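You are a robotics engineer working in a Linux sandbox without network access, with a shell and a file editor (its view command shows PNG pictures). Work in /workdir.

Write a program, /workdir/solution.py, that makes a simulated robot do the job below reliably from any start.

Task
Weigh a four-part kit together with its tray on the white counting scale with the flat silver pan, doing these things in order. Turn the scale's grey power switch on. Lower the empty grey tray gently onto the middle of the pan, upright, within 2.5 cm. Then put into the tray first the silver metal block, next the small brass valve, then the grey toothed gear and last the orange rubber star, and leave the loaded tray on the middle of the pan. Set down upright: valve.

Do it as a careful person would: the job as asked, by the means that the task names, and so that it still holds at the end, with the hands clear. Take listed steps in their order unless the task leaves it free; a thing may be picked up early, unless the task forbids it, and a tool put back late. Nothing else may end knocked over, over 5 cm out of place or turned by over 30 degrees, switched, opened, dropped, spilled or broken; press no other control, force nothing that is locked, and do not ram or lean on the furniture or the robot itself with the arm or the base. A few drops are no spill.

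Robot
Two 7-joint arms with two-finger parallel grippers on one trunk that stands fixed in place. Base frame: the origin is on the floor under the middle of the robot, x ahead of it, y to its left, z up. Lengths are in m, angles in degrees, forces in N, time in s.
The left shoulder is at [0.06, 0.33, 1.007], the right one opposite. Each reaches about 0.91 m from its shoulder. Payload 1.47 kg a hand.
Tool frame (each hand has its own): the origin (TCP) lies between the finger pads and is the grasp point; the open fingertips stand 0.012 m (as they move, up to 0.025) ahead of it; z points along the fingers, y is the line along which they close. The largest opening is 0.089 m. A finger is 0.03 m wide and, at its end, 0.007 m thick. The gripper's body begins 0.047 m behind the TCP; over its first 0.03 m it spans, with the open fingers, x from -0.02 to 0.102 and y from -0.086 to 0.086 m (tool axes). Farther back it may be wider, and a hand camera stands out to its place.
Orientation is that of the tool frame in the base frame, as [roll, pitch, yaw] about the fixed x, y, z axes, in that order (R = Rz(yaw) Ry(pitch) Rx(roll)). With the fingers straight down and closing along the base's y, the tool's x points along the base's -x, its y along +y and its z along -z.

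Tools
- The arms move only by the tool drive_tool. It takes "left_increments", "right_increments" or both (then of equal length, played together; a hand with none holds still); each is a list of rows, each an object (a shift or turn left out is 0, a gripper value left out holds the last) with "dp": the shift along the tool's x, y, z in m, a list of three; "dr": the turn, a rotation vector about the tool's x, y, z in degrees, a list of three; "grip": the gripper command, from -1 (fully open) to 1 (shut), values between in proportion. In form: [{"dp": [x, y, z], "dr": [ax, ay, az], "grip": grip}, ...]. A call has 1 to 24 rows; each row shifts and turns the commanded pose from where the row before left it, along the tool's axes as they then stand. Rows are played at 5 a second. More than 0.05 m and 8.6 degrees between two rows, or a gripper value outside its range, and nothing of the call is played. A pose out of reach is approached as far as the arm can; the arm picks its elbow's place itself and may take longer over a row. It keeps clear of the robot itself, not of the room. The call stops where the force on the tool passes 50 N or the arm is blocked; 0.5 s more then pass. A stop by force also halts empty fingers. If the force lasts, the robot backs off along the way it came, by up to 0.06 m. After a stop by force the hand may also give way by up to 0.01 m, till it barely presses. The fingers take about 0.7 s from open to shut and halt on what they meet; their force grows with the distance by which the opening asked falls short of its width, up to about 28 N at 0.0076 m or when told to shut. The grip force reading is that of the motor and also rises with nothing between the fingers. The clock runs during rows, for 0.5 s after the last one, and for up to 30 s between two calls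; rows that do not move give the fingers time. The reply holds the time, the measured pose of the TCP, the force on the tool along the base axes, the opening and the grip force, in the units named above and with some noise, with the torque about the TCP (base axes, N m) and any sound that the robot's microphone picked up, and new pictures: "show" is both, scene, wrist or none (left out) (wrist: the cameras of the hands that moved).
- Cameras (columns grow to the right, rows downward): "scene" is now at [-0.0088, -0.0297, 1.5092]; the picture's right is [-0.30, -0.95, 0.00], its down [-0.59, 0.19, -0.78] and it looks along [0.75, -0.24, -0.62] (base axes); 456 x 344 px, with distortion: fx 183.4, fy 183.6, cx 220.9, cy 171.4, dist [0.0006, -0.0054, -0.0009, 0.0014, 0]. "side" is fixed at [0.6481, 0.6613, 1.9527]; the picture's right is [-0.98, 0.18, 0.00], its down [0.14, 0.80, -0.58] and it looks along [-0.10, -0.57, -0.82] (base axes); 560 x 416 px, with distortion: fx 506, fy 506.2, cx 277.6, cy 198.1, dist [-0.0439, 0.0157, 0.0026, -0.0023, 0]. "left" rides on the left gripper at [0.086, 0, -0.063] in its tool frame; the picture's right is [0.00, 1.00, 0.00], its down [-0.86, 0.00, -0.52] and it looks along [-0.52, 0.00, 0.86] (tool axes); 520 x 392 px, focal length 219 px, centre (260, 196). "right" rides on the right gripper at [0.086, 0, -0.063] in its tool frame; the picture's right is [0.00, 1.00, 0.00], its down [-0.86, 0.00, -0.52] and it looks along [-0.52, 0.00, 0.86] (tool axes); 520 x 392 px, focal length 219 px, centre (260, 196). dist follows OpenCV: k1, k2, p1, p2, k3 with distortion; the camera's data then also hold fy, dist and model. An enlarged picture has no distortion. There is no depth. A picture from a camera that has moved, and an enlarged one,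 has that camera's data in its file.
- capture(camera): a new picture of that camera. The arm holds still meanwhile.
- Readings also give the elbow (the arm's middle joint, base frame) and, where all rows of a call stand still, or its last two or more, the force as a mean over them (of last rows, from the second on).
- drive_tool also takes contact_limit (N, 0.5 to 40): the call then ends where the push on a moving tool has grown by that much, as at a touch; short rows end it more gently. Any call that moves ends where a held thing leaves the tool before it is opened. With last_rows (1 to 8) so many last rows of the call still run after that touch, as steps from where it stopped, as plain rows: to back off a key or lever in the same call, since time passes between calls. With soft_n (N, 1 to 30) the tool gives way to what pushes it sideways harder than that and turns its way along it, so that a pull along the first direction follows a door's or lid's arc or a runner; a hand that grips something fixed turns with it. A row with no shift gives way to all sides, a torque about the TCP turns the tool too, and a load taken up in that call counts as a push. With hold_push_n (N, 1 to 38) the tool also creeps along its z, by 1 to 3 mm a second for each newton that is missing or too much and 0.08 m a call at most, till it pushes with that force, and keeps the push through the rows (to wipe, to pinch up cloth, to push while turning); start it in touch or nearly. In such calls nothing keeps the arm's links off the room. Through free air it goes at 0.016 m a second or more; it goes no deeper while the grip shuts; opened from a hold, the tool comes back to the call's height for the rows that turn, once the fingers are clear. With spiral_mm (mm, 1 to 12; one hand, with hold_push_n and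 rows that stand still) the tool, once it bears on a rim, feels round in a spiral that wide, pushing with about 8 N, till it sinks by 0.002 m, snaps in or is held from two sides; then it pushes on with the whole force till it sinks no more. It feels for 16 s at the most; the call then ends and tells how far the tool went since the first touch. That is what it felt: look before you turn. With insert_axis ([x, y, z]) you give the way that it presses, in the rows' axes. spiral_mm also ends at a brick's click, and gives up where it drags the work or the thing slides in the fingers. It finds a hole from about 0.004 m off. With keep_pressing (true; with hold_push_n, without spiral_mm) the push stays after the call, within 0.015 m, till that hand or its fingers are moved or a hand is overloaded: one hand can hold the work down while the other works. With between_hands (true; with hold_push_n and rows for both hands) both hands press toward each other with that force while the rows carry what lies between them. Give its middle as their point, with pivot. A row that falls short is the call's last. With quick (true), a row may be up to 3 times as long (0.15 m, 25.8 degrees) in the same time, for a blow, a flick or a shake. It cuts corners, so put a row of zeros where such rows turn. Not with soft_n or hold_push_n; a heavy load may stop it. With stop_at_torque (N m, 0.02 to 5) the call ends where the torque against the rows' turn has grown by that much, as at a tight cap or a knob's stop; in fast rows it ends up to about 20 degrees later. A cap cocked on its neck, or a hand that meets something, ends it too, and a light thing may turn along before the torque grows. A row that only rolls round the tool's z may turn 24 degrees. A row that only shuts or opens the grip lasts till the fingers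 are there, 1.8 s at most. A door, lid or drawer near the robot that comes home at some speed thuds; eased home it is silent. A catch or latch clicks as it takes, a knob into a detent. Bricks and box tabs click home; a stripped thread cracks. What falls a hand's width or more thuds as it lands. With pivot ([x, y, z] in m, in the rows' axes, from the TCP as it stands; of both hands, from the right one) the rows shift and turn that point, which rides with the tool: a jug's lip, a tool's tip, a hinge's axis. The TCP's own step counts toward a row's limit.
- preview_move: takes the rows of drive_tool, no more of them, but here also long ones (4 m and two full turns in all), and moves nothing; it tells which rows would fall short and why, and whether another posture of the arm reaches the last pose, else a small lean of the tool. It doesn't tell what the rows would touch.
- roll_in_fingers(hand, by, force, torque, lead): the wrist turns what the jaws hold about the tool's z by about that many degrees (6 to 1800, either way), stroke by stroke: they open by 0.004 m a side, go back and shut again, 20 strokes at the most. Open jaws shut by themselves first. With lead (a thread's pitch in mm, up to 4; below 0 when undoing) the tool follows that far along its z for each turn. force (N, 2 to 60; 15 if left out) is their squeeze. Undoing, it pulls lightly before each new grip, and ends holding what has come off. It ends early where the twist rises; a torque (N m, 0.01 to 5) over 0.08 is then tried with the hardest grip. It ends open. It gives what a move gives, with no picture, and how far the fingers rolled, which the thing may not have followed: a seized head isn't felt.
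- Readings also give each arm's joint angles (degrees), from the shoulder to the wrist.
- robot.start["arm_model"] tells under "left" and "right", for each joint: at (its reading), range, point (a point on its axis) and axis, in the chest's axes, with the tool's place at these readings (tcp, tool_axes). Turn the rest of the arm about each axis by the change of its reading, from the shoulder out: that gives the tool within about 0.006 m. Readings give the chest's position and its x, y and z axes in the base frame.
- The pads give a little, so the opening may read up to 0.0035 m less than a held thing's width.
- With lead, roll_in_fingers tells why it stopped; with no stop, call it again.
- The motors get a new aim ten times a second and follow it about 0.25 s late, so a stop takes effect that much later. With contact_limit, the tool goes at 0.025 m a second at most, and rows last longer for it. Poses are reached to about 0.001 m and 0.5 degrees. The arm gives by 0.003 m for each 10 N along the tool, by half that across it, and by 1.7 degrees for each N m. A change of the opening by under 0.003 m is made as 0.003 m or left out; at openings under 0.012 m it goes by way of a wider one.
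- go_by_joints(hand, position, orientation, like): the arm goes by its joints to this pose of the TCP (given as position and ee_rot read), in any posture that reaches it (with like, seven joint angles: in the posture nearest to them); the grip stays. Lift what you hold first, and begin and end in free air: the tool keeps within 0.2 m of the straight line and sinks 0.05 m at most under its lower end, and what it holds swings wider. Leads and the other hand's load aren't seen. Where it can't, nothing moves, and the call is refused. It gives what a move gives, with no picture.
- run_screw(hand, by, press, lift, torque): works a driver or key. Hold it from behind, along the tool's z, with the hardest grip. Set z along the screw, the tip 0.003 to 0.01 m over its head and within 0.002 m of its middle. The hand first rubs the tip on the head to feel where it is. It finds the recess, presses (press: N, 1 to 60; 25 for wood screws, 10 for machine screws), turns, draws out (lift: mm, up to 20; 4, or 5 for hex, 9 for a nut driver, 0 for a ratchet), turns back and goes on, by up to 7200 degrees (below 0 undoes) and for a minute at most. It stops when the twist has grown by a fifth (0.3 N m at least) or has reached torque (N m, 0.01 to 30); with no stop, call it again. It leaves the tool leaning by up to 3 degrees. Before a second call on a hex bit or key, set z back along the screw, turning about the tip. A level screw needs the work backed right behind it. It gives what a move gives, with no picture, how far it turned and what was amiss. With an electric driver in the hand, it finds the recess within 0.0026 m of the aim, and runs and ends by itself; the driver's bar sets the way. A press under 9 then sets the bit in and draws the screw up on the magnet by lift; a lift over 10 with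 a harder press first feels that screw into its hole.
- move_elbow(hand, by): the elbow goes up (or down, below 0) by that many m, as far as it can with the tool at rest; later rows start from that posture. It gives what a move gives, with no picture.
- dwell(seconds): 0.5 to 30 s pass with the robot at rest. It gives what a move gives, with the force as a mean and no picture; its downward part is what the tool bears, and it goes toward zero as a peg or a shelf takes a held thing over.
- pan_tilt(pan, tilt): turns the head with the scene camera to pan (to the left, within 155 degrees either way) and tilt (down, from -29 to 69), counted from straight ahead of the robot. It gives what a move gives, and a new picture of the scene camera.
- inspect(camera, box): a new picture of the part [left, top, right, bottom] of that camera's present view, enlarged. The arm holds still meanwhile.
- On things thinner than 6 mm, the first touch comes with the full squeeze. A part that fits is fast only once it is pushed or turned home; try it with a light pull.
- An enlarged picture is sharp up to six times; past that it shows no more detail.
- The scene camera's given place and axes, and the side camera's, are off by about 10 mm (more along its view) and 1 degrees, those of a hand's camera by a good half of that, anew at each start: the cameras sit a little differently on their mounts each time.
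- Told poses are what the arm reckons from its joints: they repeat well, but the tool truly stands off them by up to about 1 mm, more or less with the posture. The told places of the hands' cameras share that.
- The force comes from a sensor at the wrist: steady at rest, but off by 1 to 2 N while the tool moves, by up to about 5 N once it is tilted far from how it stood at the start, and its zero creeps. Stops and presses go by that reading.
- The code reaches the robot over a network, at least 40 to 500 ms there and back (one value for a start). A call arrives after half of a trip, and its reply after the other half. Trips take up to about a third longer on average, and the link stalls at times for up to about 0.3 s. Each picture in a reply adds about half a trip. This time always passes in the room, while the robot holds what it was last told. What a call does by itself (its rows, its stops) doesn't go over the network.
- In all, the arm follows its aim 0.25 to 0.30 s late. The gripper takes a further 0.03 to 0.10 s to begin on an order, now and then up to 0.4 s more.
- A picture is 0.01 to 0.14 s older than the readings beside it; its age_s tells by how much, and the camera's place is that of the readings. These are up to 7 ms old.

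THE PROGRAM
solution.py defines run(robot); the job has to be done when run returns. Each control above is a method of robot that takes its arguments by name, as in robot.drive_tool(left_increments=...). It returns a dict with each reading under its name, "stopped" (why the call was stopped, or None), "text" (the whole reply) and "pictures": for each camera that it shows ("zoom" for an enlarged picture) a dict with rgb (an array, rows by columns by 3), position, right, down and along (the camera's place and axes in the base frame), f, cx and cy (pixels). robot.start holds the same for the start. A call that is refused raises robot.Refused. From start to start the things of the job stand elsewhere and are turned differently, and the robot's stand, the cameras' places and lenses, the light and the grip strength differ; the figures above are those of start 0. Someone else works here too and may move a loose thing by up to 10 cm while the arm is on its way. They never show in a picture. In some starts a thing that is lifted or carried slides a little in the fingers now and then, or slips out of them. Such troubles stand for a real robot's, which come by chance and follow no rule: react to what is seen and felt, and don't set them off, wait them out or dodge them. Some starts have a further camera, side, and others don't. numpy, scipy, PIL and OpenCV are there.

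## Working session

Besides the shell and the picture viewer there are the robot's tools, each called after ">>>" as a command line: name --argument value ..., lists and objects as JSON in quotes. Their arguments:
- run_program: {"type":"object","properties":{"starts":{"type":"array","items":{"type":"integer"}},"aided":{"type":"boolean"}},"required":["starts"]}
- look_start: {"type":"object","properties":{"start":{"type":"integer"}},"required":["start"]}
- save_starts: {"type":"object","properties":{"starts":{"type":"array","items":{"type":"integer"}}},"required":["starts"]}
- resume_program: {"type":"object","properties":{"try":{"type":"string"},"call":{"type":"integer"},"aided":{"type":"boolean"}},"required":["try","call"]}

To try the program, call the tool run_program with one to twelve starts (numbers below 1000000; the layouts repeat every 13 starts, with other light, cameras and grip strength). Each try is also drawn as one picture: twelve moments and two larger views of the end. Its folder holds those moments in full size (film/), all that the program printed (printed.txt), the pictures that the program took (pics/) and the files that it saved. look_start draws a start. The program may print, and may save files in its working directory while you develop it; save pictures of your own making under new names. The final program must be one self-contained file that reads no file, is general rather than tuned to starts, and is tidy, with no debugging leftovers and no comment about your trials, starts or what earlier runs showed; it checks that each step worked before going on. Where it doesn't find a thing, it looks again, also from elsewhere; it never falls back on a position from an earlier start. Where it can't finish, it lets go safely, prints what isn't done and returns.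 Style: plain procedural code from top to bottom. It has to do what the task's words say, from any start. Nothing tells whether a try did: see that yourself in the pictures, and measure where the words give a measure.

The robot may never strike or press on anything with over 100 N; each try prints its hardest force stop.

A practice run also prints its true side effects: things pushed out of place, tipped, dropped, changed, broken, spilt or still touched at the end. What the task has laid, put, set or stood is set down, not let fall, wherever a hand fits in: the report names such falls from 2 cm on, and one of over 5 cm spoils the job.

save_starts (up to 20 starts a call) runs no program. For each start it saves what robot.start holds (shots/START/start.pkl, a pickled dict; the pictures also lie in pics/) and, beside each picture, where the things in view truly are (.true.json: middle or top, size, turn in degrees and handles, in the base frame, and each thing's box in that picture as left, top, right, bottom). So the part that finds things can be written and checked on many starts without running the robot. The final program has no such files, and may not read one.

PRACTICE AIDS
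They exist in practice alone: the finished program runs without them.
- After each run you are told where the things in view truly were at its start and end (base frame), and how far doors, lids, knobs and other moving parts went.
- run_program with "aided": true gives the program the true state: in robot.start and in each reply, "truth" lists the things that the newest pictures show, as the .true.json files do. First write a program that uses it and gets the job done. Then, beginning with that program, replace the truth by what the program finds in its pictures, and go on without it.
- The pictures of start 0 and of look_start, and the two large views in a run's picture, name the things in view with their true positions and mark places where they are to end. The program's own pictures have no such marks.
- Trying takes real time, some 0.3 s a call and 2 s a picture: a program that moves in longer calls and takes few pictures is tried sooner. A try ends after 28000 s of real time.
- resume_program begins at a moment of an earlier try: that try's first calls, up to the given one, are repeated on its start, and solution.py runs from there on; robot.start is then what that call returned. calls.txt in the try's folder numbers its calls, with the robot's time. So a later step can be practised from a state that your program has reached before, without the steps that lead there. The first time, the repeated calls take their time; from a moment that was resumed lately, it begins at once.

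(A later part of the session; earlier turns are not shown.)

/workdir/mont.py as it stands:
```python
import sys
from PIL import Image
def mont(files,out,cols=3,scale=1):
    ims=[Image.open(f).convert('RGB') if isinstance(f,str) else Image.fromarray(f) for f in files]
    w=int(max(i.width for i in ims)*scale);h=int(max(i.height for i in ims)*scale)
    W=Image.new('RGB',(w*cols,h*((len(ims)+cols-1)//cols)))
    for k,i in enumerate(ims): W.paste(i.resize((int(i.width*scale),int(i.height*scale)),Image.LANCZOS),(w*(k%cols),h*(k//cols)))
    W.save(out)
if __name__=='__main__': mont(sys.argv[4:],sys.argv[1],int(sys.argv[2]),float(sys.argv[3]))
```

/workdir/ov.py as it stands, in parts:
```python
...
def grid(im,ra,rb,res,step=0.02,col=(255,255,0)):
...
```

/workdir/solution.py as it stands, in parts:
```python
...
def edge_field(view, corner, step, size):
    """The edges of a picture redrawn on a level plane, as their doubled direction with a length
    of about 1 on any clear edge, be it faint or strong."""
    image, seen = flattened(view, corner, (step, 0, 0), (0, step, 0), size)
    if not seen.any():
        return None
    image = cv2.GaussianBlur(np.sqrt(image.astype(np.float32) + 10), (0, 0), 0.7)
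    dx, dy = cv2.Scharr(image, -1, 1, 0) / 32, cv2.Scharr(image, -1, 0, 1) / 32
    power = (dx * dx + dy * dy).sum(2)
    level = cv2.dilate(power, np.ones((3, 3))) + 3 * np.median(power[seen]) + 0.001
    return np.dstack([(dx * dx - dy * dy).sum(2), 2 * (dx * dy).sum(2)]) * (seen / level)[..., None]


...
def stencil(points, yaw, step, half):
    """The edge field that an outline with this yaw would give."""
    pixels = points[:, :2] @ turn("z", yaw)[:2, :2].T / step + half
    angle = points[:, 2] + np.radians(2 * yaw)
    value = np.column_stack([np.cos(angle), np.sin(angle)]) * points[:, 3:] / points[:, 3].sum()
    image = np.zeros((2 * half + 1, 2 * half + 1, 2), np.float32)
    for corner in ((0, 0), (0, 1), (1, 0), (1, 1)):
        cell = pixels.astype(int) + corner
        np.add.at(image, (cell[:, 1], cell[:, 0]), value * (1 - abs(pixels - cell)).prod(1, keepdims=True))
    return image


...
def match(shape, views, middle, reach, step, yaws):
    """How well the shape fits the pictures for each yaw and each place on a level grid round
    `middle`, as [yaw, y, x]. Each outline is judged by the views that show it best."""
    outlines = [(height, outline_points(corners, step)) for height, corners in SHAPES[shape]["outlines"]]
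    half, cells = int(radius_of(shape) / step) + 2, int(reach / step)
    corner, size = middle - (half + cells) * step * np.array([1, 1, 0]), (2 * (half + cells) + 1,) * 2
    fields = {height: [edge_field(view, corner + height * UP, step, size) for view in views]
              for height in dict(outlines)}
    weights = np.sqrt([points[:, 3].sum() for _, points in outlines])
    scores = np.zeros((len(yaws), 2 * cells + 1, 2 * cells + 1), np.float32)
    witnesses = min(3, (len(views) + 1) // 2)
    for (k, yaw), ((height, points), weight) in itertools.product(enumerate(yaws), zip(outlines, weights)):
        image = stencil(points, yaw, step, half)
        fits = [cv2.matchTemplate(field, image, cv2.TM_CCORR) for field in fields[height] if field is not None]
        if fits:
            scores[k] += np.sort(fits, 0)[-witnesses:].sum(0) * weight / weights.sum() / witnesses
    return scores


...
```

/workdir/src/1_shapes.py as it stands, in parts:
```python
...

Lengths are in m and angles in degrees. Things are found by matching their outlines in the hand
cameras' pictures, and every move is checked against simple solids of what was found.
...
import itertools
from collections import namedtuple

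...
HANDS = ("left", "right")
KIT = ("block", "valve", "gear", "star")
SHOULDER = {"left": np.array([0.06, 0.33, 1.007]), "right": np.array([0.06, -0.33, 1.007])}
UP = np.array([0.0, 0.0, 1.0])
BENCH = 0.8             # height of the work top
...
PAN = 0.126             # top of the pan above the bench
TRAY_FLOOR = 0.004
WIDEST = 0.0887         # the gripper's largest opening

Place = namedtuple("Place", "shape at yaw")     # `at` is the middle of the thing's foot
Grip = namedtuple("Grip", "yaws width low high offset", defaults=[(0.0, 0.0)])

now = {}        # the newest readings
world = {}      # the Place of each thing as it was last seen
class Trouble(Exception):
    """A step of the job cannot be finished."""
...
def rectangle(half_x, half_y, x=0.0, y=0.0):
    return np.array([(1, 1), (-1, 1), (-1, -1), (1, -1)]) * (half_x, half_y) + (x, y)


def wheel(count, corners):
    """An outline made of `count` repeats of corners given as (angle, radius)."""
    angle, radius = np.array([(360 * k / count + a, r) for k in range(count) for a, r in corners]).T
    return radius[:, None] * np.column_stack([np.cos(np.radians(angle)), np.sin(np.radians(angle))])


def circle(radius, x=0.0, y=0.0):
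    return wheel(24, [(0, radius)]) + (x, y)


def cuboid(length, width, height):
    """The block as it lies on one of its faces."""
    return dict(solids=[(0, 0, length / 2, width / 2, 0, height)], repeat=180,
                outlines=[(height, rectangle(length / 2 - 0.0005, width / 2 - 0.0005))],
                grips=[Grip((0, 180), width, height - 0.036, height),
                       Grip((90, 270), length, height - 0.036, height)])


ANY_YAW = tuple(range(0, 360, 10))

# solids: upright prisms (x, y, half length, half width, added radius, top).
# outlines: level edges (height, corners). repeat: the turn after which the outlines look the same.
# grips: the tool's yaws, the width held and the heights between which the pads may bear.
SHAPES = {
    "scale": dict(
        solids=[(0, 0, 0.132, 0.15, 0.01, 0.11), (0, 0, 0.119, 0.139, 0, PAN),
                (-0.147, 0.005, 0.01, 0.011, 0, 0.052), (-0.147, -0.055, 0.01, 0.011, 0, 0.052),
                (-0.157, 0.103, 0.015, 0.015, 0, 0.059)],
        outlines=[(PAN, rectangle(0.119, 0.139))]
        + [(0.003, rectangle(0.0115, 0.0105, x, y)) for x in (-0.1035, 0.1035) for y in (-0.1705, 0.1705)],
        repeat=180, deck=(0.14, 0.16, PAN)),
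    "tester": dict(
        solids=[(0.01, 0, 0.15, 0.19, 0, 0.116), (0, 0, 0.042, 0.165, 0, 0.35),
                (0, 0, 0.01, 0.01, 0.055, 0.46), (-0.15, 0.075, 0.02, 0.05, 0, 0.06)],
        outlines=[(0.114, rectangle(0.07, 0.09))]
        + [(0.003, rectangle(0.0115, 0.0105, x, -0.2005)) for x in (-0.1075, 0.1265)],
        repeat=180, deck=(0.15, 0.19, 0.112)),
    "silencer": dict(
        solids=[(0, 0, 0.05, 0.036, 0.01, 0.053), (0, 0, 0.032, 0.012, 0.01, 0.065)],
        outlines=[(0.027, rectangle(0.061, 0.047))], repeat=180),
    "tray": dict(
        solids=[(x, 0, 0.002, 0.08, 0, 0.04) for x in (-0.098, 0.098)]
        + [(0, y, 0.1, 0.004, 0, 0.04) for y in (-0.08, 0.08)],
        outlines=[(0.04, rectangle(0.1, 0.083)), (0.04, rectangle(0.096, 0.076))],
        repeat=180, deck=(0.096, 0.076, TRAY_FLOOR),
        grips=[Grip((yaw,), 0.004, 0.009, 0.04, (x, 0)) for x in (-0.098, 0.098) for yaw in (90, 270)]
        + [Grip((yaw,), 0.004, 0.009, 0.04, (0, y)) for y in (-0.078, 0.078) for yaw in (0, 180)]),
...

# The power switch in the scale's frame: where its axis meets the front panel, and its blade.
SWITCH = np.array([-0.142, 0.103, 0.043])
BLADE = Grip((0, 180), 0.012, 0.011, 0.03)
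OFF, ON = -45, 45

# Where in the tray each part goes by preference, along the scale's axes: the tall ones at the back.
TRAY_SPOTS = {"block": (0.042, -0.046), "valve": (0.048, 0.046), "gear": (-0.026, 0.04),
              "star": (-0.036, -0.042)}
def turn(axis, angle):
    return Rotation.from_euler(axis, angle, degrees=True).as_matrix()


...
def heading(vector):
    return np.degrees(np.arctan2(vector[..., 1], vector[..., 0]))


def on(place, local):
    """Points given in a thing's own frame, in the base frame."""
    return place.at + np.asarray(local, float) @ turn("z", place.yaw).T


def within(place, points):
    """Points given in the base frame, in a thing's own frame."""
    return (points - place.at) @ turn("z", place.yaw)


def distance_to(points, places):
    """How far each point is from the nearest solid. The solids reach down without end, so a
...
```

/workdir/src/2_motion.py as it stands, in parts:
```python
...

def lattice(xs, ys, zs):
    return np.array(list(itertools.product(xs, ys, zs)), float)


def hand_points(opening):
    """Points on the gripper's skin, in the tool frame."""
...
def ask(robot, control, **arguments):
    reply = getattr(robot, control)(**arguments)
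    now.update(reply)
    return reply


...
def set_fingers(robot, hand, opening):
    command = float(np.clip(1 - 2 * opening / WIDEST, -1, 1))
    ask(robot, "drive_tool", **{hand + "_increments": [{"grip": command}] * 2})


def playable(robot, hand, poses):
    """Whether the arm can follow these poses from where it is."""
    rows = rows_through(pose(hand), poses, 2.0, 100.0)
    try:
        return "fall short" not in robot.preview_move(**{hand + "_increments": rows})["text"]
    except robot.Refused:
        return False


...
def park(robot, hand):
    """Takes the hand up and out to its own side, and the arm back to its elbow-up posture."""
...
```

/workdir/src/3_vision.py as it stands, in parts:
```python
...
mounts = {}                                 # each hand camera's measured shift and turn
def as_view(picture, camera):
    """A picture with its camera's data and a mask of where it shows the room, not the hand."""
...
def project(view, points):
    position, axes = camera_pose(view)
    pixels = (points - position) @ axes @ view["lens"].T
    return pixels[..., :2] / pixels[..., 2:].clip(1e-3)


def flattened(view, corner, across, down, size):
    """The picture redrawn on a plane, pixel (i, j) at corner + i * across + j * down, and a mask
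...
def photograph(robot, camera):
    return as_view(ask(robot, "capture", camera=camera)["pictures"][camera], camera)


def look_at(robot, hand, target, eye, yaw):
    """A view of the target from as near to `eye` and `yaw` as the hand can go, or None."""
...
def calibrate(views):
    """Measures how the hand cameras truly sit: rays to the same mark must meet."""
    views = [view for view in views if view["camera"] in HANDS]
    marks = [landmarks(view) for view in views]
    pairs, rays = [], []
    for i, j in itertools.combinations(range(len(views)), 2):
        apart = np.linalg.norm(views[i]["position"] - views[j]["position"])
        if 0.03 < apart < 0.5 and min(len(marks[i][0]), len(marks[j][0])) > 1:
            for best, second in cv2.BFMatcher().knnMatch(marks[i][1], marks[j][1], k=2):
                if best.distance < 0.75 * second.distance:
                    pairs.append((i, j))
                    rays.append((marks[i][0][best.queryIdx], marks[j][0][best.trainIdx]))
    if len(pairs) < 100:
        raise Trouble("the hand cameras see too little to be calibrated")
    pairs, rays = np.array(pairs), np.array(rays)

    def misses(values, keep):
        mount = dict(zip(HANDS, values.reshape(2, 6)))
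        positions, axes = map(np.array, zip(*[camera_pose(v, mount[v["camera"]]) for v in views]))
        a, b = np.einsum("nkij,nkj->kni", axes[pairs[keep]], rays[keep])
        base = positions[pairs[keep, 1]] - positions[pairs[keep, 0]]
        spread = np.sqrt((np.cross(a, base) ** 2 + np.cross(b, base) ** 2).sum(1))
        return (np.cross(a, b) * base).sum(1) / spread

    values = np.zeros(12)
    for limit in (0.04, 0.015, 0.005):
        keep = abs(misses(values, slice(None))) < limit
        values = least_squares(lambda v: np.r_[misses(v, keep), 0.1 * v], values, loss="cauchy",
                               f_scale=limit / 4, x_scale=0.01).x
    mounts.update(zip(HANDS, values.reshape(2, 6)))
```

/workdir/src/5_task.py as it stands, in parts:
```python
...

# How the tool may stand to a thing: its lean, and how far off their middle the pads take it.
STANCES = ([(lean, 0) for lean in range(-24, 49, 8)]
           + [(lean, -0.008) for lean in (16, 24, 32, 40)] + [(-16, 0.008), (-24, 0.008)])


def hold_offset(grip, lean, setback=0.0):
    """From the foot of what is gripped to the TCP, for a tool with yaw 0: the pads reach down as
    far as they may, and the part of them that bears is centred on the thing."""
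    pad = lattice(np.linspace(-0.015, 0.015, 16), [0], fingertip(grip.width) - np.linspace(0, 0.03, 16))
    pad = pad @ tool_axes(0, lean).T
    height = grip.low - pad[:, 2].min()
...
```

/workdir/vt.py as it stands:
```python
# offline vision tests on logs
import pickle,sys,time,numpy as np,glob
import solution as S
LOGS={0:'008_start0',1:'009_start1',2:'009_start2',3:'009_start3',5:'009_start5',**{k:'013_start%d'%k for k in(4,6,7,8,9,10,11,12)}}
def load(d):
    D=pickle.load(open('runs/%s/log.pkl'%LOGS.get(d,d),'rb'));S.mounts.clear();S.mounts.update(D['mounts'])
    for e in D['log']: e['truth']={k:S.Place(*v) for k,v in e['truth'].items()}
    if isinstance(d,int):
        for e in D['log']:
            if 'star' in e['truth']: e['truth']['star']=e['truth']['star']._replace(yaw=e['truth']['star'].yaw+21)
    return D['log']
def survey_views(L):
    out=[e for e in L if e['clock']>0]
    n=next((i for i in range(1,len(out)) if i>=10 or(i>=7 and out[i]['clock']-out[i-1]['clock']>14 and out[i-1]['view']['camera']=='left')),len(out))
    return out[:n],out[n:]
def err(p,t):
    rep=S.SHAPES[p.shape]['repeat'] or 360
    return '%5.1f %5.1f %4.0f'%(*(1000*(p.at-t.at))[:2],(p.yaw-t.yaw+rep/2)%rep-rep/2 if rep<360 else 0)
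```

View /workdir/v/m.png

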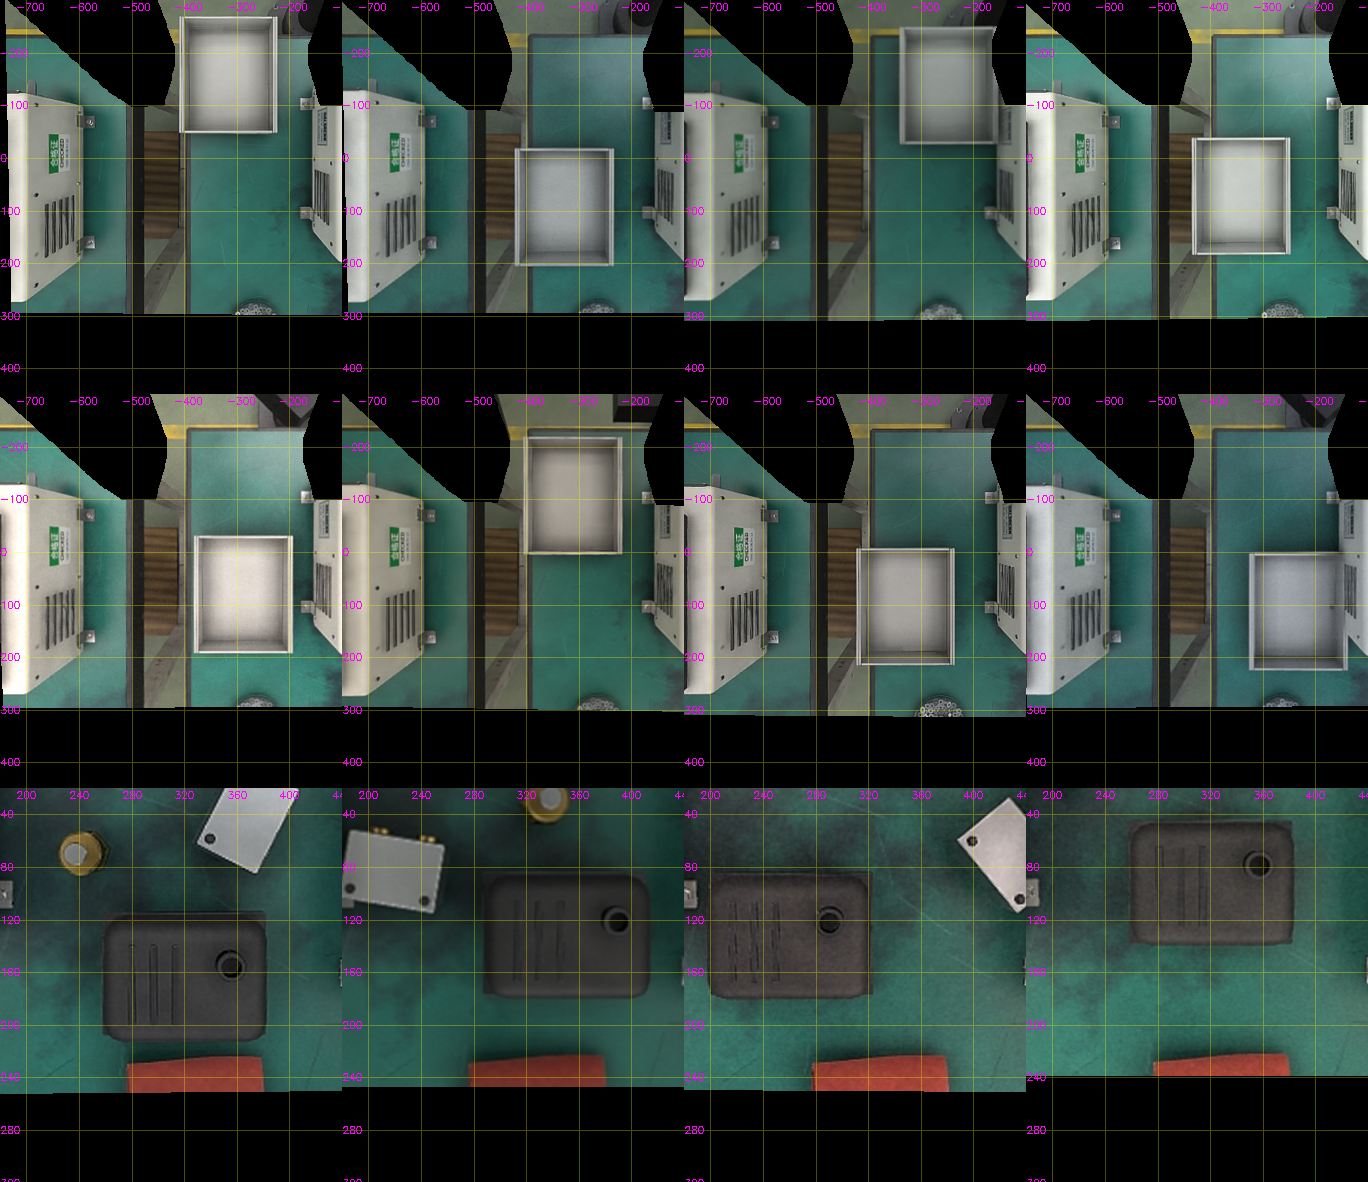

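```bash
cd /workdir && cat > t5.py <<'EOF'
from vt import *
import cv2
from mont import mont
from ov import grid
ims=[]
for s in (4,10):
  L=load(s);sv,rest=survey_views(L);sc=sv[-1]['truth']['scale'];R=S.turn('z',sc.yaw)
  c={4:(.13,.35),10:(.09,.33)}[s];ru,rv,res=(c[0]-.07,c[0]+.07),(c[1]-.08,c[1]+.08),.0005
  for h in (.022,.027,.052,.06,.066):
    acc=0;cnt=0
    for e in sv+rest:
        if np.linalg.norm(e['view']['position']-S.on(sc,(*c,0)))>.42 or abs(S.within(sc,e['view']['position'])[1]-.33)>.16: continue
        im,seen=S.flattened(e['view'],S.on(sc,(ru[0],rv[0],h)),R[:,1]*res,R[:,0]*res,(320,280))
        g=cv2.GaussianBlur(np.sqrt(im.astype('f4')+10),(0,0),1);p=(cv2.Scharr(g,-1,1,0)**2+cv2.Scharr(g,-1,0,1)**2).sum(2)/1024
        acc=acc+seen*p**.25;cnt=cnt+seen
    a=acc/np.maximum(cnt,2);a=(a/np.percentile(a,99.7))**2;ims.append(grid(cv2.cvtColor((a*255).clip(0,255).astype('u1'),cv2.COLOR_GRAY2RGB),rv,ru,res,.02))
mont(ims,'v/m.png',5,1)
EOF
python3 t5.py
```

```text
(no output)
```

View /workdir/v/m.png

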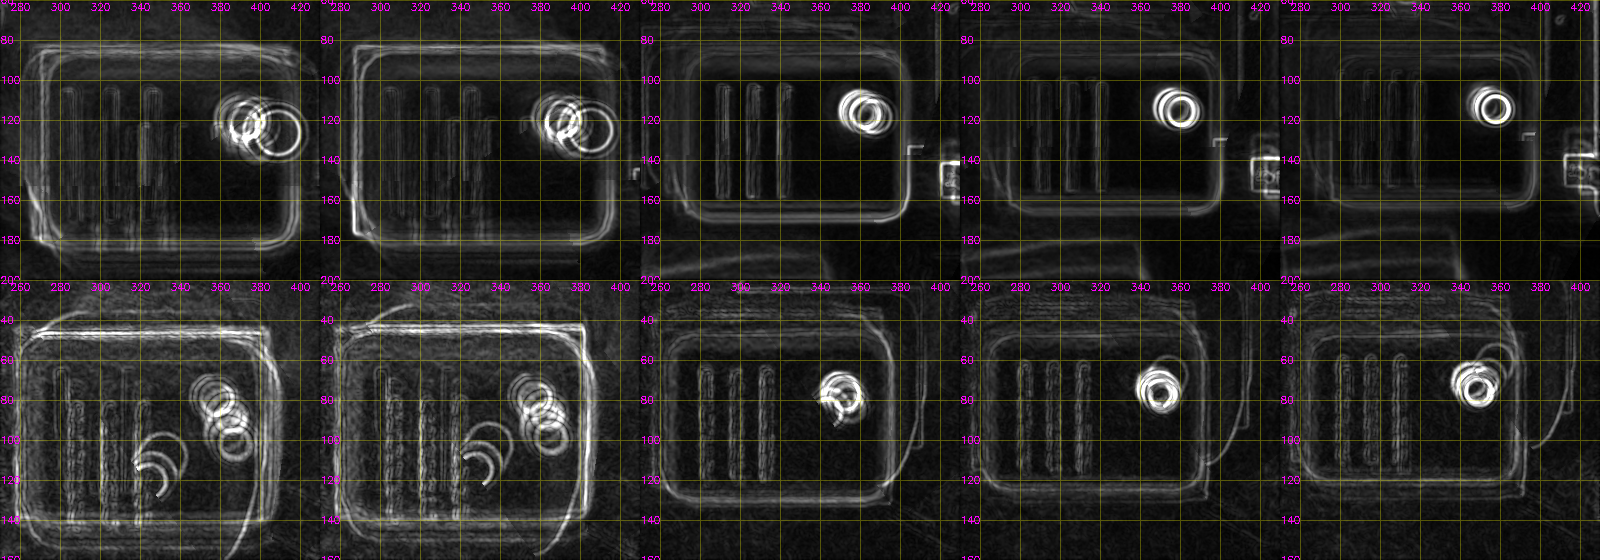

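```bash
cd /workdir && python3 - <<'EOF'
p='src/1_shapes.py';s=open(p).read()
a=s.index('Place = namedtuple');b=s.index('now = {}')
s=s[:a]+'''# How the tool may stand to a thing: its lean, and how far off their middle the pads take it.
STANCES = ([(lean, 0) for lean in range(-24, 49, 8)]
           + [(lean, -0.008) for lean in (16, 24, 32, 40)] + [(-16, 0.008), (-24, 0.008)])

Place = namedtuple("Place", "shape at yaw")     # `at` is the middle of the thing's foot
Sighting = namedtuple("Sighting", "score place")
Grip = namedtuple("Grip", "yaws width low high offset stances rights", defaults=[(0, 0), STANCES, False])
Plan = namedtuple("Plan", "cost hand grip opening pick put goal")

'''+s[b:]
a=s.index('def circle(');b=s.index('# The power switch in')
s=s[:a]+'''def circle(radius, x=0.0, y=0.0):
    return wheel(24, [(0, radius)]) + (x, y)


def lattice(xs, ys, zs):
    return np.array(list(itertools.product(xs, ys, zs)), float)


def cuboid(length, width, height, least, *marks):
    """The block as it lies on one of its faces."""
    return dict(solids=[(0, 0, length / 2, width / 2, 0, height)], deck=(length / 2, width / 2, height),
                outlines=[(height, rectangle(length / 2 - 0.0005, width / 2 - 0.0005), *marks)],
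                repeat=360 if marks else 180, least=least,
                grips=[Grip((0, 180), width, height - 0.036, height),
                       Grip((90, 270), length, height - 0.036, height)])


ANY_YAW = tuple(range(0, 360, 10))

# solids: upright prisms (x, y, half length, half width, added radius, top).
# deck: a level top that other things may lie on (half length, half width, height).
# outlines: level edges (height, closed lines). repeat: the turn after which they look the same.
# least: how well they must fit a picture. colour: what must show at the first of them.
# grips: the tool's yaws, the width held and the heights between which the pads may bear.
SHAPES = {
    "scale": dict(
        solids=[(0, 0, 0.132, 0.15, 0.01, 0.11), (0, 0, 0.119, 0.139, 0, PAN),
                (-0.147, 0.005, 0.01, 0.011, 0, 0.052), (-0.147, -0.055, 0.01, 0.011, 0, 0.052),
                (-0.157, 0.103, 0.015, 0.015, 0, 0.059)],
        outlines=[(PAN, rectangle(0.119, 0.139))]
        + [(0.003, rectangle(0.0115, 0.0105, x, y)) for x in (-0.1035, 0.1035) for y in (-0.1705, 0.1705)],
        deck=(0.14, 0.16, PAN), repeat=180, least=0.16),
    "tester": dict(
        solids=[(0.01, 0, 0.15, 0.19, 0, 0.116), (0, 0, 0.042, 0.165, 0, 0.35),
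                (0, 0, 0.01, 0.01, 0.055, 0.46), (-0.15, 0.075, 0.02, 0.05, 0, 0.06)],
        outlines=[(0.114, rectangle(0.07, 0.09))]
        + [(0.003, rectangle(0.0115, 0.0105, x, -0.2005)) for x in (-0.1075, 0.1265)],
        deck=(0.15, 0.19, 0.112), repeat=360, least=0.12),
    "silencer": dict(
        solids=[(0, 0, 0.038, 0.052, 0.01, 0.053), (-0.0145, 0.0305, 0, 0, 0.01, 0.063)],
        outlines=[(0.027, rectangle(0.047, 0.0615)), (0.062, circle(0.0065, -0.0145, 0.0305))],
        repeat=360, least=0.3),
    "tray": dict(
        solids=[(x, 0, 0.002, 0.08, 0, 0.04) for x in (-0.098, 0.098)]
        + [(0, y, 0.1, 0.004, 0, 0.04) for y in (-0.08, 0.08)],
        outlines=[(0.04, rectangle(0.1, 0.083), rectangle(0.096, 0.076))],
        deck=(0.096, 0.076, TRAY_FLOOR), repeat=180, least=0.32,
        grips=[Grip((yaw,), 0.004, 0.009, 0.04, (x, 0)) for x in (-0.098, 0.098) for yaw in (90, 270)]
        + [Grip((yaw,), 0.004, 0.009, 0.04, (0, y)) for y in (-0.078, 0.078) for yaw in (0, 180)]),
    "block": cuboid(0.07, 0.05, 0.045, 0.42, circle(0.004, -0.027, 0.017), circle(0.004, 0.027, 0.017)),
    "block upside down": cuboid(0.07, 0.05, 0.045, 0.56),
    "block on its side": cuboid(0.07, 0.045, 0.05, 0.56),
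    "block on its end": cuboid(0.05, 0.045, 0.07, 0.56),
    "valve": dict(
        solids=[(0, 0, 0, 0, 0.019, 0.04), (0, 0, 0, 0, 0.008, 0.058)],
        outlines=[(0.04, circle(0.0147)), (0.056, circle(0.0076))], colour="brass", repeat=0, least=0.33,
        grips=[Grip(ANY_YAW, 0.032, 0.016, 0.04)]),
    "fallen valve": dict(
        solids=[(0, 0, 0.02, 0.019, 0, 0.033), (0.028, 0, 0.009, 0.008, 0, 0.025)],
        outlines=[(0.0165, np.array([(x, side * y) for side in (1, -1) for x, y in
                                     [(-0.02, 0.018), (-0.006, 0.018), (-0.006, 0.015), (0.02, 0.015),
                                      (0.02, 0.0076), (0.036, 0.0076)][::side]]))],
        colour="brass", repeat=360, least=0.33,
        grips=[Grip((0,), 0.032, 0.004, 0.033, (0.014, 0), [(-30, 0)], True),
               Grip((180,), 0.032, 0.004, 0.033, (0.014, 0), [(58, 0)], True),
               Grip((0,), 0.032, 0.004, 0.033, (0.011, 0)), Grip((180,), 0.032, 0.004, 0.033, (0.011, 0))]),
    "gear": dict(
        solids=[(0, 0, 0, 0, 0.03, 0.018)],
        outlines=[(0.012, wheel(18, [(-7, 0.0243), (-2.8, 0.0298), (2.8, 0.0298), (7, 0.0243)])),
                  (0.018, circle(0.0135))], repeat=20, least=0.21,
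        grips=[Grip(ANY_YAW, 0.059, 0.0025, 0.012)]),
    "star": dict(
        solids=[(0, 0, 0, 0, 0.022, 0.014)],
        outlines=[(0.014, wheel(6, [(-19, 0.011), (-9, 0.022), (9, 0.022), (19, 0.011)]))],
        colour="red", repeat=60, least=0.28,
        grips=[Grip(tuple(y + d for y in range(0, 360, 60) for d in (-10, 0, 10)), 0.041, 0.0025, 0.014)]),
}
WAYS_TO_LIE = {"block": ("block", "block upside down", "block on its side", "block on its end"),
               "valve": ("valve", "fallen valve")}
VALVE_BASE = np.array([-0.02, 0.0, 0.0165])     # the middle of a fallen valve's base

# Patches of the work place in the scale's frame as (colour, weight, points): the scale's top and
# panel, the pad and panel of the tester beside it, the bench top, and the gap before its edge.
WORK_PLACE = [("white", 2, lattice(np.linspace(-0.12, 0.12, 7), np.linspace(-0.14, 0.14, 7), [0.12])),
              ("blue", 1, lattice([-0.141], np.linspace(-0.12, 0.06, 5), np.linspace(0.025, 0.09, 5))),
              ("red", 1, lattice(np.linspace(-0.02, 0.1, 5), np.linspace(0.58, 0.74, 5), [0.114])),
              ("blue", 1, lattice([-0.101], np.linspace(0.55, 0.8, 5), np.linspace(0.025, 0.09, 5))),
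              ("teal", 1, lattice(np.linspace(-0.12, 0.08, 5), np.linspace(0.19, 0.44, 5), [0])),
              ("teal", 1, lattice(np.linspace(-0.225, -0.16, 6), np.linspace(-0.1, 0.8, 8), [0])),
              ("teal", -1, lattice(np.linspace(-0.36, -0.27, 6), np.linspace(-0.1, 0.8, 8), [0]))]
TESTER = (0.04, 0.66, 0)    # about where the tester's pad is

'''+s[b:]
s=s.replace("OFF, ON = -45, 45\n","OFF, ON = -45, 45\nSWITCH_OPENING = 0.028\nSWITCH_STANCES = ((180, 60), (180, 67), (180, 50), (0, -41), (0, -33), (0, -25))     # yaw and lean\n")
s=s.replace("WIDEST = 0.0887         # the gripper's largest opening\n","WIDEST = 0.0887         # the gripper's largest opening\nLET_GO = 0.01           # how much wider the fingers open to let go\nHOVER = 0.075           # how far over a grip or a goal the hand stops for a last look\n")
s=s.replace('KIT = ("block", "valve", "gear", "star")\n','MACHINES = ("scale", "tester")\nKIT = ("block", "valve", "gear", "star")\n')
open(p,'w').write(s)

p='src/2_motion.py';s=open(p).read()
s=s.replace('''def lattice(xs, ys, zs):
    return np.array(list(itertools.product(xs, ys, zs)), float)


''','')
open(p,'w').write(s)
EOF
cat > src/4_find.py <<'EOF'

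# ---------------------------------------------------------------- finding things

def colour_share(view, colour, points):
    """The share of each row of points at which the picture shows this colour."""
    red, green, blue = cv2.split(cv2.blur(view["rgb"], (3, 3)).astype(np.float32) + 10)
    bright = np.maximum(0.85 * green, 1.15 * np.median(green[view["mask"] > 0]))
    shown = {"white": (np.minimum(red, blue) > bright) & (red < 1.2 * green),
             "teal": (green > 1.2 * red) & (blue > 1.12 * red) & (blue < 1.15 * green),
             "blue": (blue > 1.25 * green) & (blue > 1.5 * red),
             "red": red > 1.35 * green,
             "brass": (np.minimum(red, green) > 1.2 * blue) & (red > green) & (red < 1.45 * green)}[colour]
    x, y = np.moveaxis(project(view, points).round().clip(-1, shown.shape[::-1]).astype(int), -1, 0)
    return np.pad(shown * view["mask"], (0, 1))[y, x].mean(-1)


def rough_scale(views):
    """The scale's place to a few centimetres, from the colours of the whole work place."""
    best, spread = np.array([0.55, 0, 0]), np.array([0.55, 0.85, 90])
    for counts in ((29, 43, 37), (9, 9, 9), (9, 9, 9)):
        trials = best + spread * lattice(*[np.linspace(-1, 1, count) for count in counts])
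        feet, scores = trials * (1, 1, 0) + BENCH * UP, np.zeros(len(trials))
        for colour, weight, points in WORK_PLACE:
            points = feet[:, None] + points @ turn("z", -trials[:, 2])
            scores += weight * np.mean([colour_share(view, colour, points) for view in views], 0)
        best, spread = trials[scores.argmax()], 2.8 * spread / (np.array(counts) - 1)
    return Sighting(scores.max() / 2.6, Place("scale", feet[scores.argmax()], best[2]))


def edge_field(view, corner, step, size):
    """The edges of a picture redrawn on a level plane, as their doubled direction with a length
    of about 1 on any clear edge, be it faint or strong."""
    image, seen = flattened(view, corner, (step, 0, 0), (0, step, 0), size)
    if not seen.any():
        return None
    image = cv2.GaussianBlur(np.sqrt(image.astype(np.float32) + 10), (0, 0), 0.7)
    dx, dy = cv2.Scharr(image, -1, 1, 0) / 32, cv2.Scharr(image, -1, 0, 1) / 32
    power = (dx * dx + dy * dy).sum(2)
    level = cv2.dilate(power, np.ones((3, 3))) + 3 * np.median(power[seen]) + 0.001
    return np.dstack([(dx * dx - dy * dy).sum(2), 2 * (dx * dy).sum(2)]) * (seen / level)[..., None]


def edge_points(lines, step):
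    """Points along closed lines, each with the line's doubled normal direction and a weight."""
    rows = []
    for corners in lines:
        sides = np.roll(corners, -1, 0) - corners
        lengths = np.linalg.norm(sides, axis=1)
        for corner, side, length in zip(corners, sides, lengths):
            count = int(2 * length / step) + 1
            rows += [(*(corner + side * (k + 0.5) / count), np.radians(2 * heading(side) + 180),
                      length / count / np.sqrt(lengths.sum())) for k in range(count)]
    return np.array(rows)


def stencil(points, yaw, step, half):
    """The edge field that an outline with this yaw would give."""
    pixels = points[:, :2] @ turn("z", yaw)[:2, :2].T / step + half
    angle = points[:, 2] + np.radians(2 * yaw)
    value = np.column_stack([np.cos(angle), np.sin(angle)]) * points[:, 3:]
    image = np.zeros((2 * half + 1, 2 * half + 1, 2), np.float32)
    for corner in ((0, 0), (0, 1), (1, 0), (1, 1)):
        cell = pixels.astype(int) + corner
        np.add.at(image, (cell[:, 1], cell[:, 0]), value * (1 - abs(pixels - cell)).prod(1, keepdims=True))
    return image


def radius_of(shape):
    return max(np.linalg.norm(np.vstack(lines), axis=1).max() for _, *lines in SHAPES[shape]["outlines"])


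def grid_steps(shape):
    """How far apart the places and the yaws are that a search for the shape tries first."""
    step = 0.001 + radius_of(shape) / 80
    return step, np.degrees(1.5 * step / radius_of(shape))


def match(shape, views, middle, cells, step, yaws):
    """How well the shape fits the pictures for each yaw and each place on a level grid round
    `middle`, as [yaw, y, x]; 1 is just enough. Each outline is judged by the views that show it best."""
    outlines = [(height, edge_points(lines, step)) for height, *lines in SHAPES[shape]["outlines"]]
    half = int(radius_of(shape) / step) + 2
    corner, size = middle - (half + cells) * step * np.array([1, 1, 0]), (2 * (half + cells) + 1,) * 2
    fields = {height: [edge_field(view, corner + height * UP, step, size) for view in views]
              for height in dict(outlines)}
    witnesses = int(np.clip((len(views) + 1) // 2, 1, 3))
    scores = np.zeros((len(yaws), 2 * cells + 1, 2 * cells + 1), np.float32)
    for (k, yaw), (height, points) in itertools.product(enumerate(yaws), outlines):
        image = stencil(points, yaw, step, half)
        fits = [cv2.matchTemplate(field, image, cv2.TM_CCORR) for field in fields[height] if field is not None]
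        scores[k] += np.sort(fits, 0)[-witnesses:].sum(0)
    scores /= witnesses * sum(points[:, 3].sum() for _, points in outlines) * SHAPES[shape]["least"]
    return scores


def best_fit(shape, views, middle, reach, step, yaws, allowed=None):
    """The best place on the grid, taken as the middle of its peak. `allowed` may rule places out."""
    cells = round(reach / step)
    scores = match(shape, views, middle, cells, step, yaws)
    if allowed:
        ys, xs = np.nonzero(scores.max(0) > 0.8)
        scores[:, ys, xs] *= allowed(middle + step * np.column_stack([xs - cells, ys - cells, 0 * xs]))
    peak = np.array(np.unravel_index(scores.argmax(), scores.shape))
    top = np.argwhere(scores >= scores.max() - 0.1 * abs(scores.max()))
    top = top[(abs(top - peak) <= 3).all(1)]
    k, y, x = np.average(top, 0, scores[tuple(top.T)] - 0.9 * abs(scores.max()) + 1e-6)
    at = middle + step * np.array([x - cells, y - cells, 0])
    return Sighting(scores.max(), Place(shape, at, np.interp(k, range(len(yaws)), yaws)))


def refined(place, views):
    """The place measured on ever finer grids."""
    step, swing = grid_steps(place.shape)
    while step > 0.001:
        yaws = place.yaw + swing * np.linspace(-1, 1, 9 if SHAPES[place.shape]["repeat"] else 1)
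        place = best_fit(place.shape, views, place.at, 3 * step, step / 2, yaws).place
        step, swing = step / 2, swing / 2
    return place


def fit_near(place, views, reach):
    """The best fit within the reach and a few degrees of where a thing is thought to be."""
    step, swing = grid_steps(place.shape)
    return best_fit(place.shape, views, place.at, reach, step, place.yaw + swing * np.arange(-4, 5))


def is_there(place, view):
    """Whether a close view, which may show only a part of a thing, still has it in its place."""
    score, seen = fit_near(place, [view], 0.012)
    return score > 0.3 and np.linalg.norm(seen.at - place.at) < 0.005


def neighbours(name):
    """What a thing can neither be inside nor, where it has a deck, be under."""
    return [place for key, place in world.items() if key != name and (name in KIT or key in MACHINES)]


def ground(name, points):
    """The height at which the named thing would stand at each of these points."""
    height = np.full(len(points), BENCH)
    for place in neighbours(name):
        half_x, half_y, top = SHAPES[place.shape].get("deck", (0, 0, 0))
        over = (abs(within(place, points)[:, :2]) < (half_x, half_y)).all(1)
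        height[over] = np.maximum(height[over], place.at[2] + top)
    return height


def could_be(name, shape, views, feet):
    """For each of the feet, whether the thing has ground and room there and shows its colour."""
    possible = abs(ground(name, feet) - feet[:, 2]) < 0.001
    possible &= distance_to(feet + 0.012 * UP, neighbours(name)) > 0.005
    if "colour" in SHAPES[shape]:
        points = feet[:, None] + np.pad(circle(0.011)[::3], ((0, 0), (0, 1)))
        points = points + SHAPES[shape]["outlines"][0][0] * UP
        possible &= sum(colour_share(view, SHAPES[shape]["colour"], points) > 0.3 for view in views) > 0
    return possible


def locate(name, views, around, reach=0.13):
    """Looks for a thing round a point, in each way that it may lie and on all that it may lie on.
    Notes its place if it is found."""
    span = np.linspace(-reach, reach, 41)
    levels = sorted(set(ground(name, around + lattice(span, span, [0]))), key=lambda z: abs(z - around[2]))
    best = Sighting(1.0, None)
    for level, shape in itertools.product(levels, WAYS_TO_LIE.get(name, [name])):
        step, swing = grid_steps(shape)
        seen = best_fit(shape, views, np.r_[around[:2], level], reach, step,
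                        np.arange(0, SHAPES[shape]["repeat"] or 1, swing), partial(could_be, name, shape, views))
        best = max(best, seen, key=lambda sighting: sighting.score)
        if best.score > 1.25:
            break
    if best.place:
        world[name] = refined(best.place, views)
    return best.place is not None

EOF
sed -i 's/^from collections import namedtuple$/from collections import namedtuple\nfrom functools import partial/' src/1_shapes.py
cat > src/5_look.py <<'EOF'

# ---------------------------------------------------------------- looking over the bench

# Views in the scale's frame: hand, target on the bench, the camera's place, the tool's yaw.
SURVEY = [("right", (0.0, -0.3), (-0.03, -0.3, 0.38), 0),
          ("right", (-0.08, -0.22), (-0.17, -0.28, 0.36), -80),
          ("right", (-0.12, 0.0), (-0.27, -0.05, 0.3), 0),
          ("right", (-0.08, 0.18), (-0.16, 0.12, 0.34), 100),
          ("right", (0.0, 0.28), (-0.02, 0.24, 0.35), 20),
          ("left", (-0.16, 0.58), (-0.25, 0.56, 0.33), 0),
          ("left", (-0.12, 0.4), (-0.2, 0.38, 0.33), 80),
          ("left", (0.03, 0.32), (0.06, 0.3, 0.33), 0),
          ("left", (-0.04, 0.28), (-0.08, 0.24, 0.33), -100),
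          ("left", (-0.13, 0.15), (-0.25, 0.17, 0.3), 0)]
SEARCH = [(-0.05, 0.3, 0), (0, 0, PAN), (-0.19, 0, 0), (0, -0.3, 0), (-0.18, 0.6, 0), (0.2, 0.3, 0)]


def find_work_place(robot):
    """Finds the machines roughly; if the first pictures don't show them, with the arms out of
    the way and the head turned this way and that."""
    score, scale = rough_scale([as_view(picture, camera) for camera, picture in robot.start["pictures"].items()])
    for pan in (0, -45, 45):
        if score < 1:
            for hand in HANDS:
                park(robot, hand)
            head = as_view(ask(robot, "pan_tilt", pan=pan, tilt=45)["pictures"]["scene"], "scene")
            score, scale = rough_scale([head, photograph(robot, "left" if pan > 0 else "right")])
    if score < 1:
        raise Trouble("the scale was not found")
    world.update(scale=scale, tester=Place("tester", on(scale, TESTER), scale.yaw))


def survey(robot):
    """Goes over the bench with both hand cameras and notes where everything stands."""
    find_work_place(robot)
    views = []
    for higher in (0, 0.04):
        scale = world["scale"]
        views += filter(None, (look_at(robot, hand, on(scale, (*target, 0)), on(scale, eye) + higher * UP,
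                                       scale.yaw + yaw) for hand, target, eye, yaw in SURVEY))
        if calibrate(views):
            fits = [fit_near(world[name], views, 0.06) for name in MACHINES]
            if min(fit.score for fit in fits) > 1:
                break
    else:
        raise Trouble("the scale and the tester beside it are not seen clearly")
    world.update((fit.place.shape, refined(fit.place, views)) for fit in fits)
    locate("tray", views, on(world["scale"], (0, -0.3, 0)), 0.25)
    locate("silencer", views, on(world["scale"], (0.1, 0.32, 0)), 0.2)
    for name in KIT:
        locate(name, views, on(world["scale"], (-0.03, 0.3, 0)), 0.37)


def look_round(robot, target):
    """Takes views of a place from three sides, and notes afresh where the things near it stand."""
    hand = min(HANDS, key=lambda hand: np.linalg.norm(target - SHOULDER[hand]))
    outward = heading(target - SHOULDER[hand])
    set_fingers(robot, hand, WIDEST)
    views = [look_at(robot, hand, target, target + turn("z", outward) @ eye, outward + yaw)
             for eye, yaw in [((0, 0, 0.29), 0), ((-0.1, 0.08, 0.29), 40), ((-0.1, -0.08, 0.29), -40)]]
    views = [view for view in views if view]
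    for name in ("tray",) + KIT:
        if name in world and np.linalg.norm((world[name].at - target)[:2]) < 0.12:
            if not locate(name, views, world[name].at):
                del world[name]
    return views


def search(robot, name, likely=None):
    """Looks for a thing where it is likely to be, and then all over the bench."""
    world.pop(name, None)
    targets = [on(world["scale"], spot) for spot in SEARCH]
    for target in targets if likely is None else [likely] + targets:
        if locate(name, look_round(robot, target), target, 0.3):
            return
    raise Trouble("the %s was not found" % name)


def find_missing(robot):
    for name in ("tray",) + KIT:
        if name not in world:
            search(robot, name)

EOF
python3 - <<'EOF'
p='/workdir/src/3_vision.py';s=open(p).read()
s=s.replace('''    """Measures how the hand cameras truly sit: rays to the same mark must meet."""
    views = [view for view in views if view["camera"] in HANDS]
''','''    """Measures how the hand cameras truly sit: rays to the same mark must meet. False if the
    views share too few marks for that."""
''').replace('''        raise Trouble("the hand cameras see too little to be calibrated")
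''','''        return False
''').replace('''    mounts.update(zip(HANDS, values.reshape(2, 6)))
''','''    mounts.update(zip(HANDS, values.reshape(2, 6)))
    return True
''')
open(p,'w').write(s)
EOF
mv src/5_task.py old_5_task.py; tail -c 200 src/3_vision.py | cat -A | tail -4; cat build.sh
```

```text
    mounts.update(zip(HANDS, values.reshape(2, 6)))$
    return True$
$
$
cd /workdir; cat src/[1-9]*.py $1 > solution.py; python3 -c "import solution" && wc -l solution.py
```

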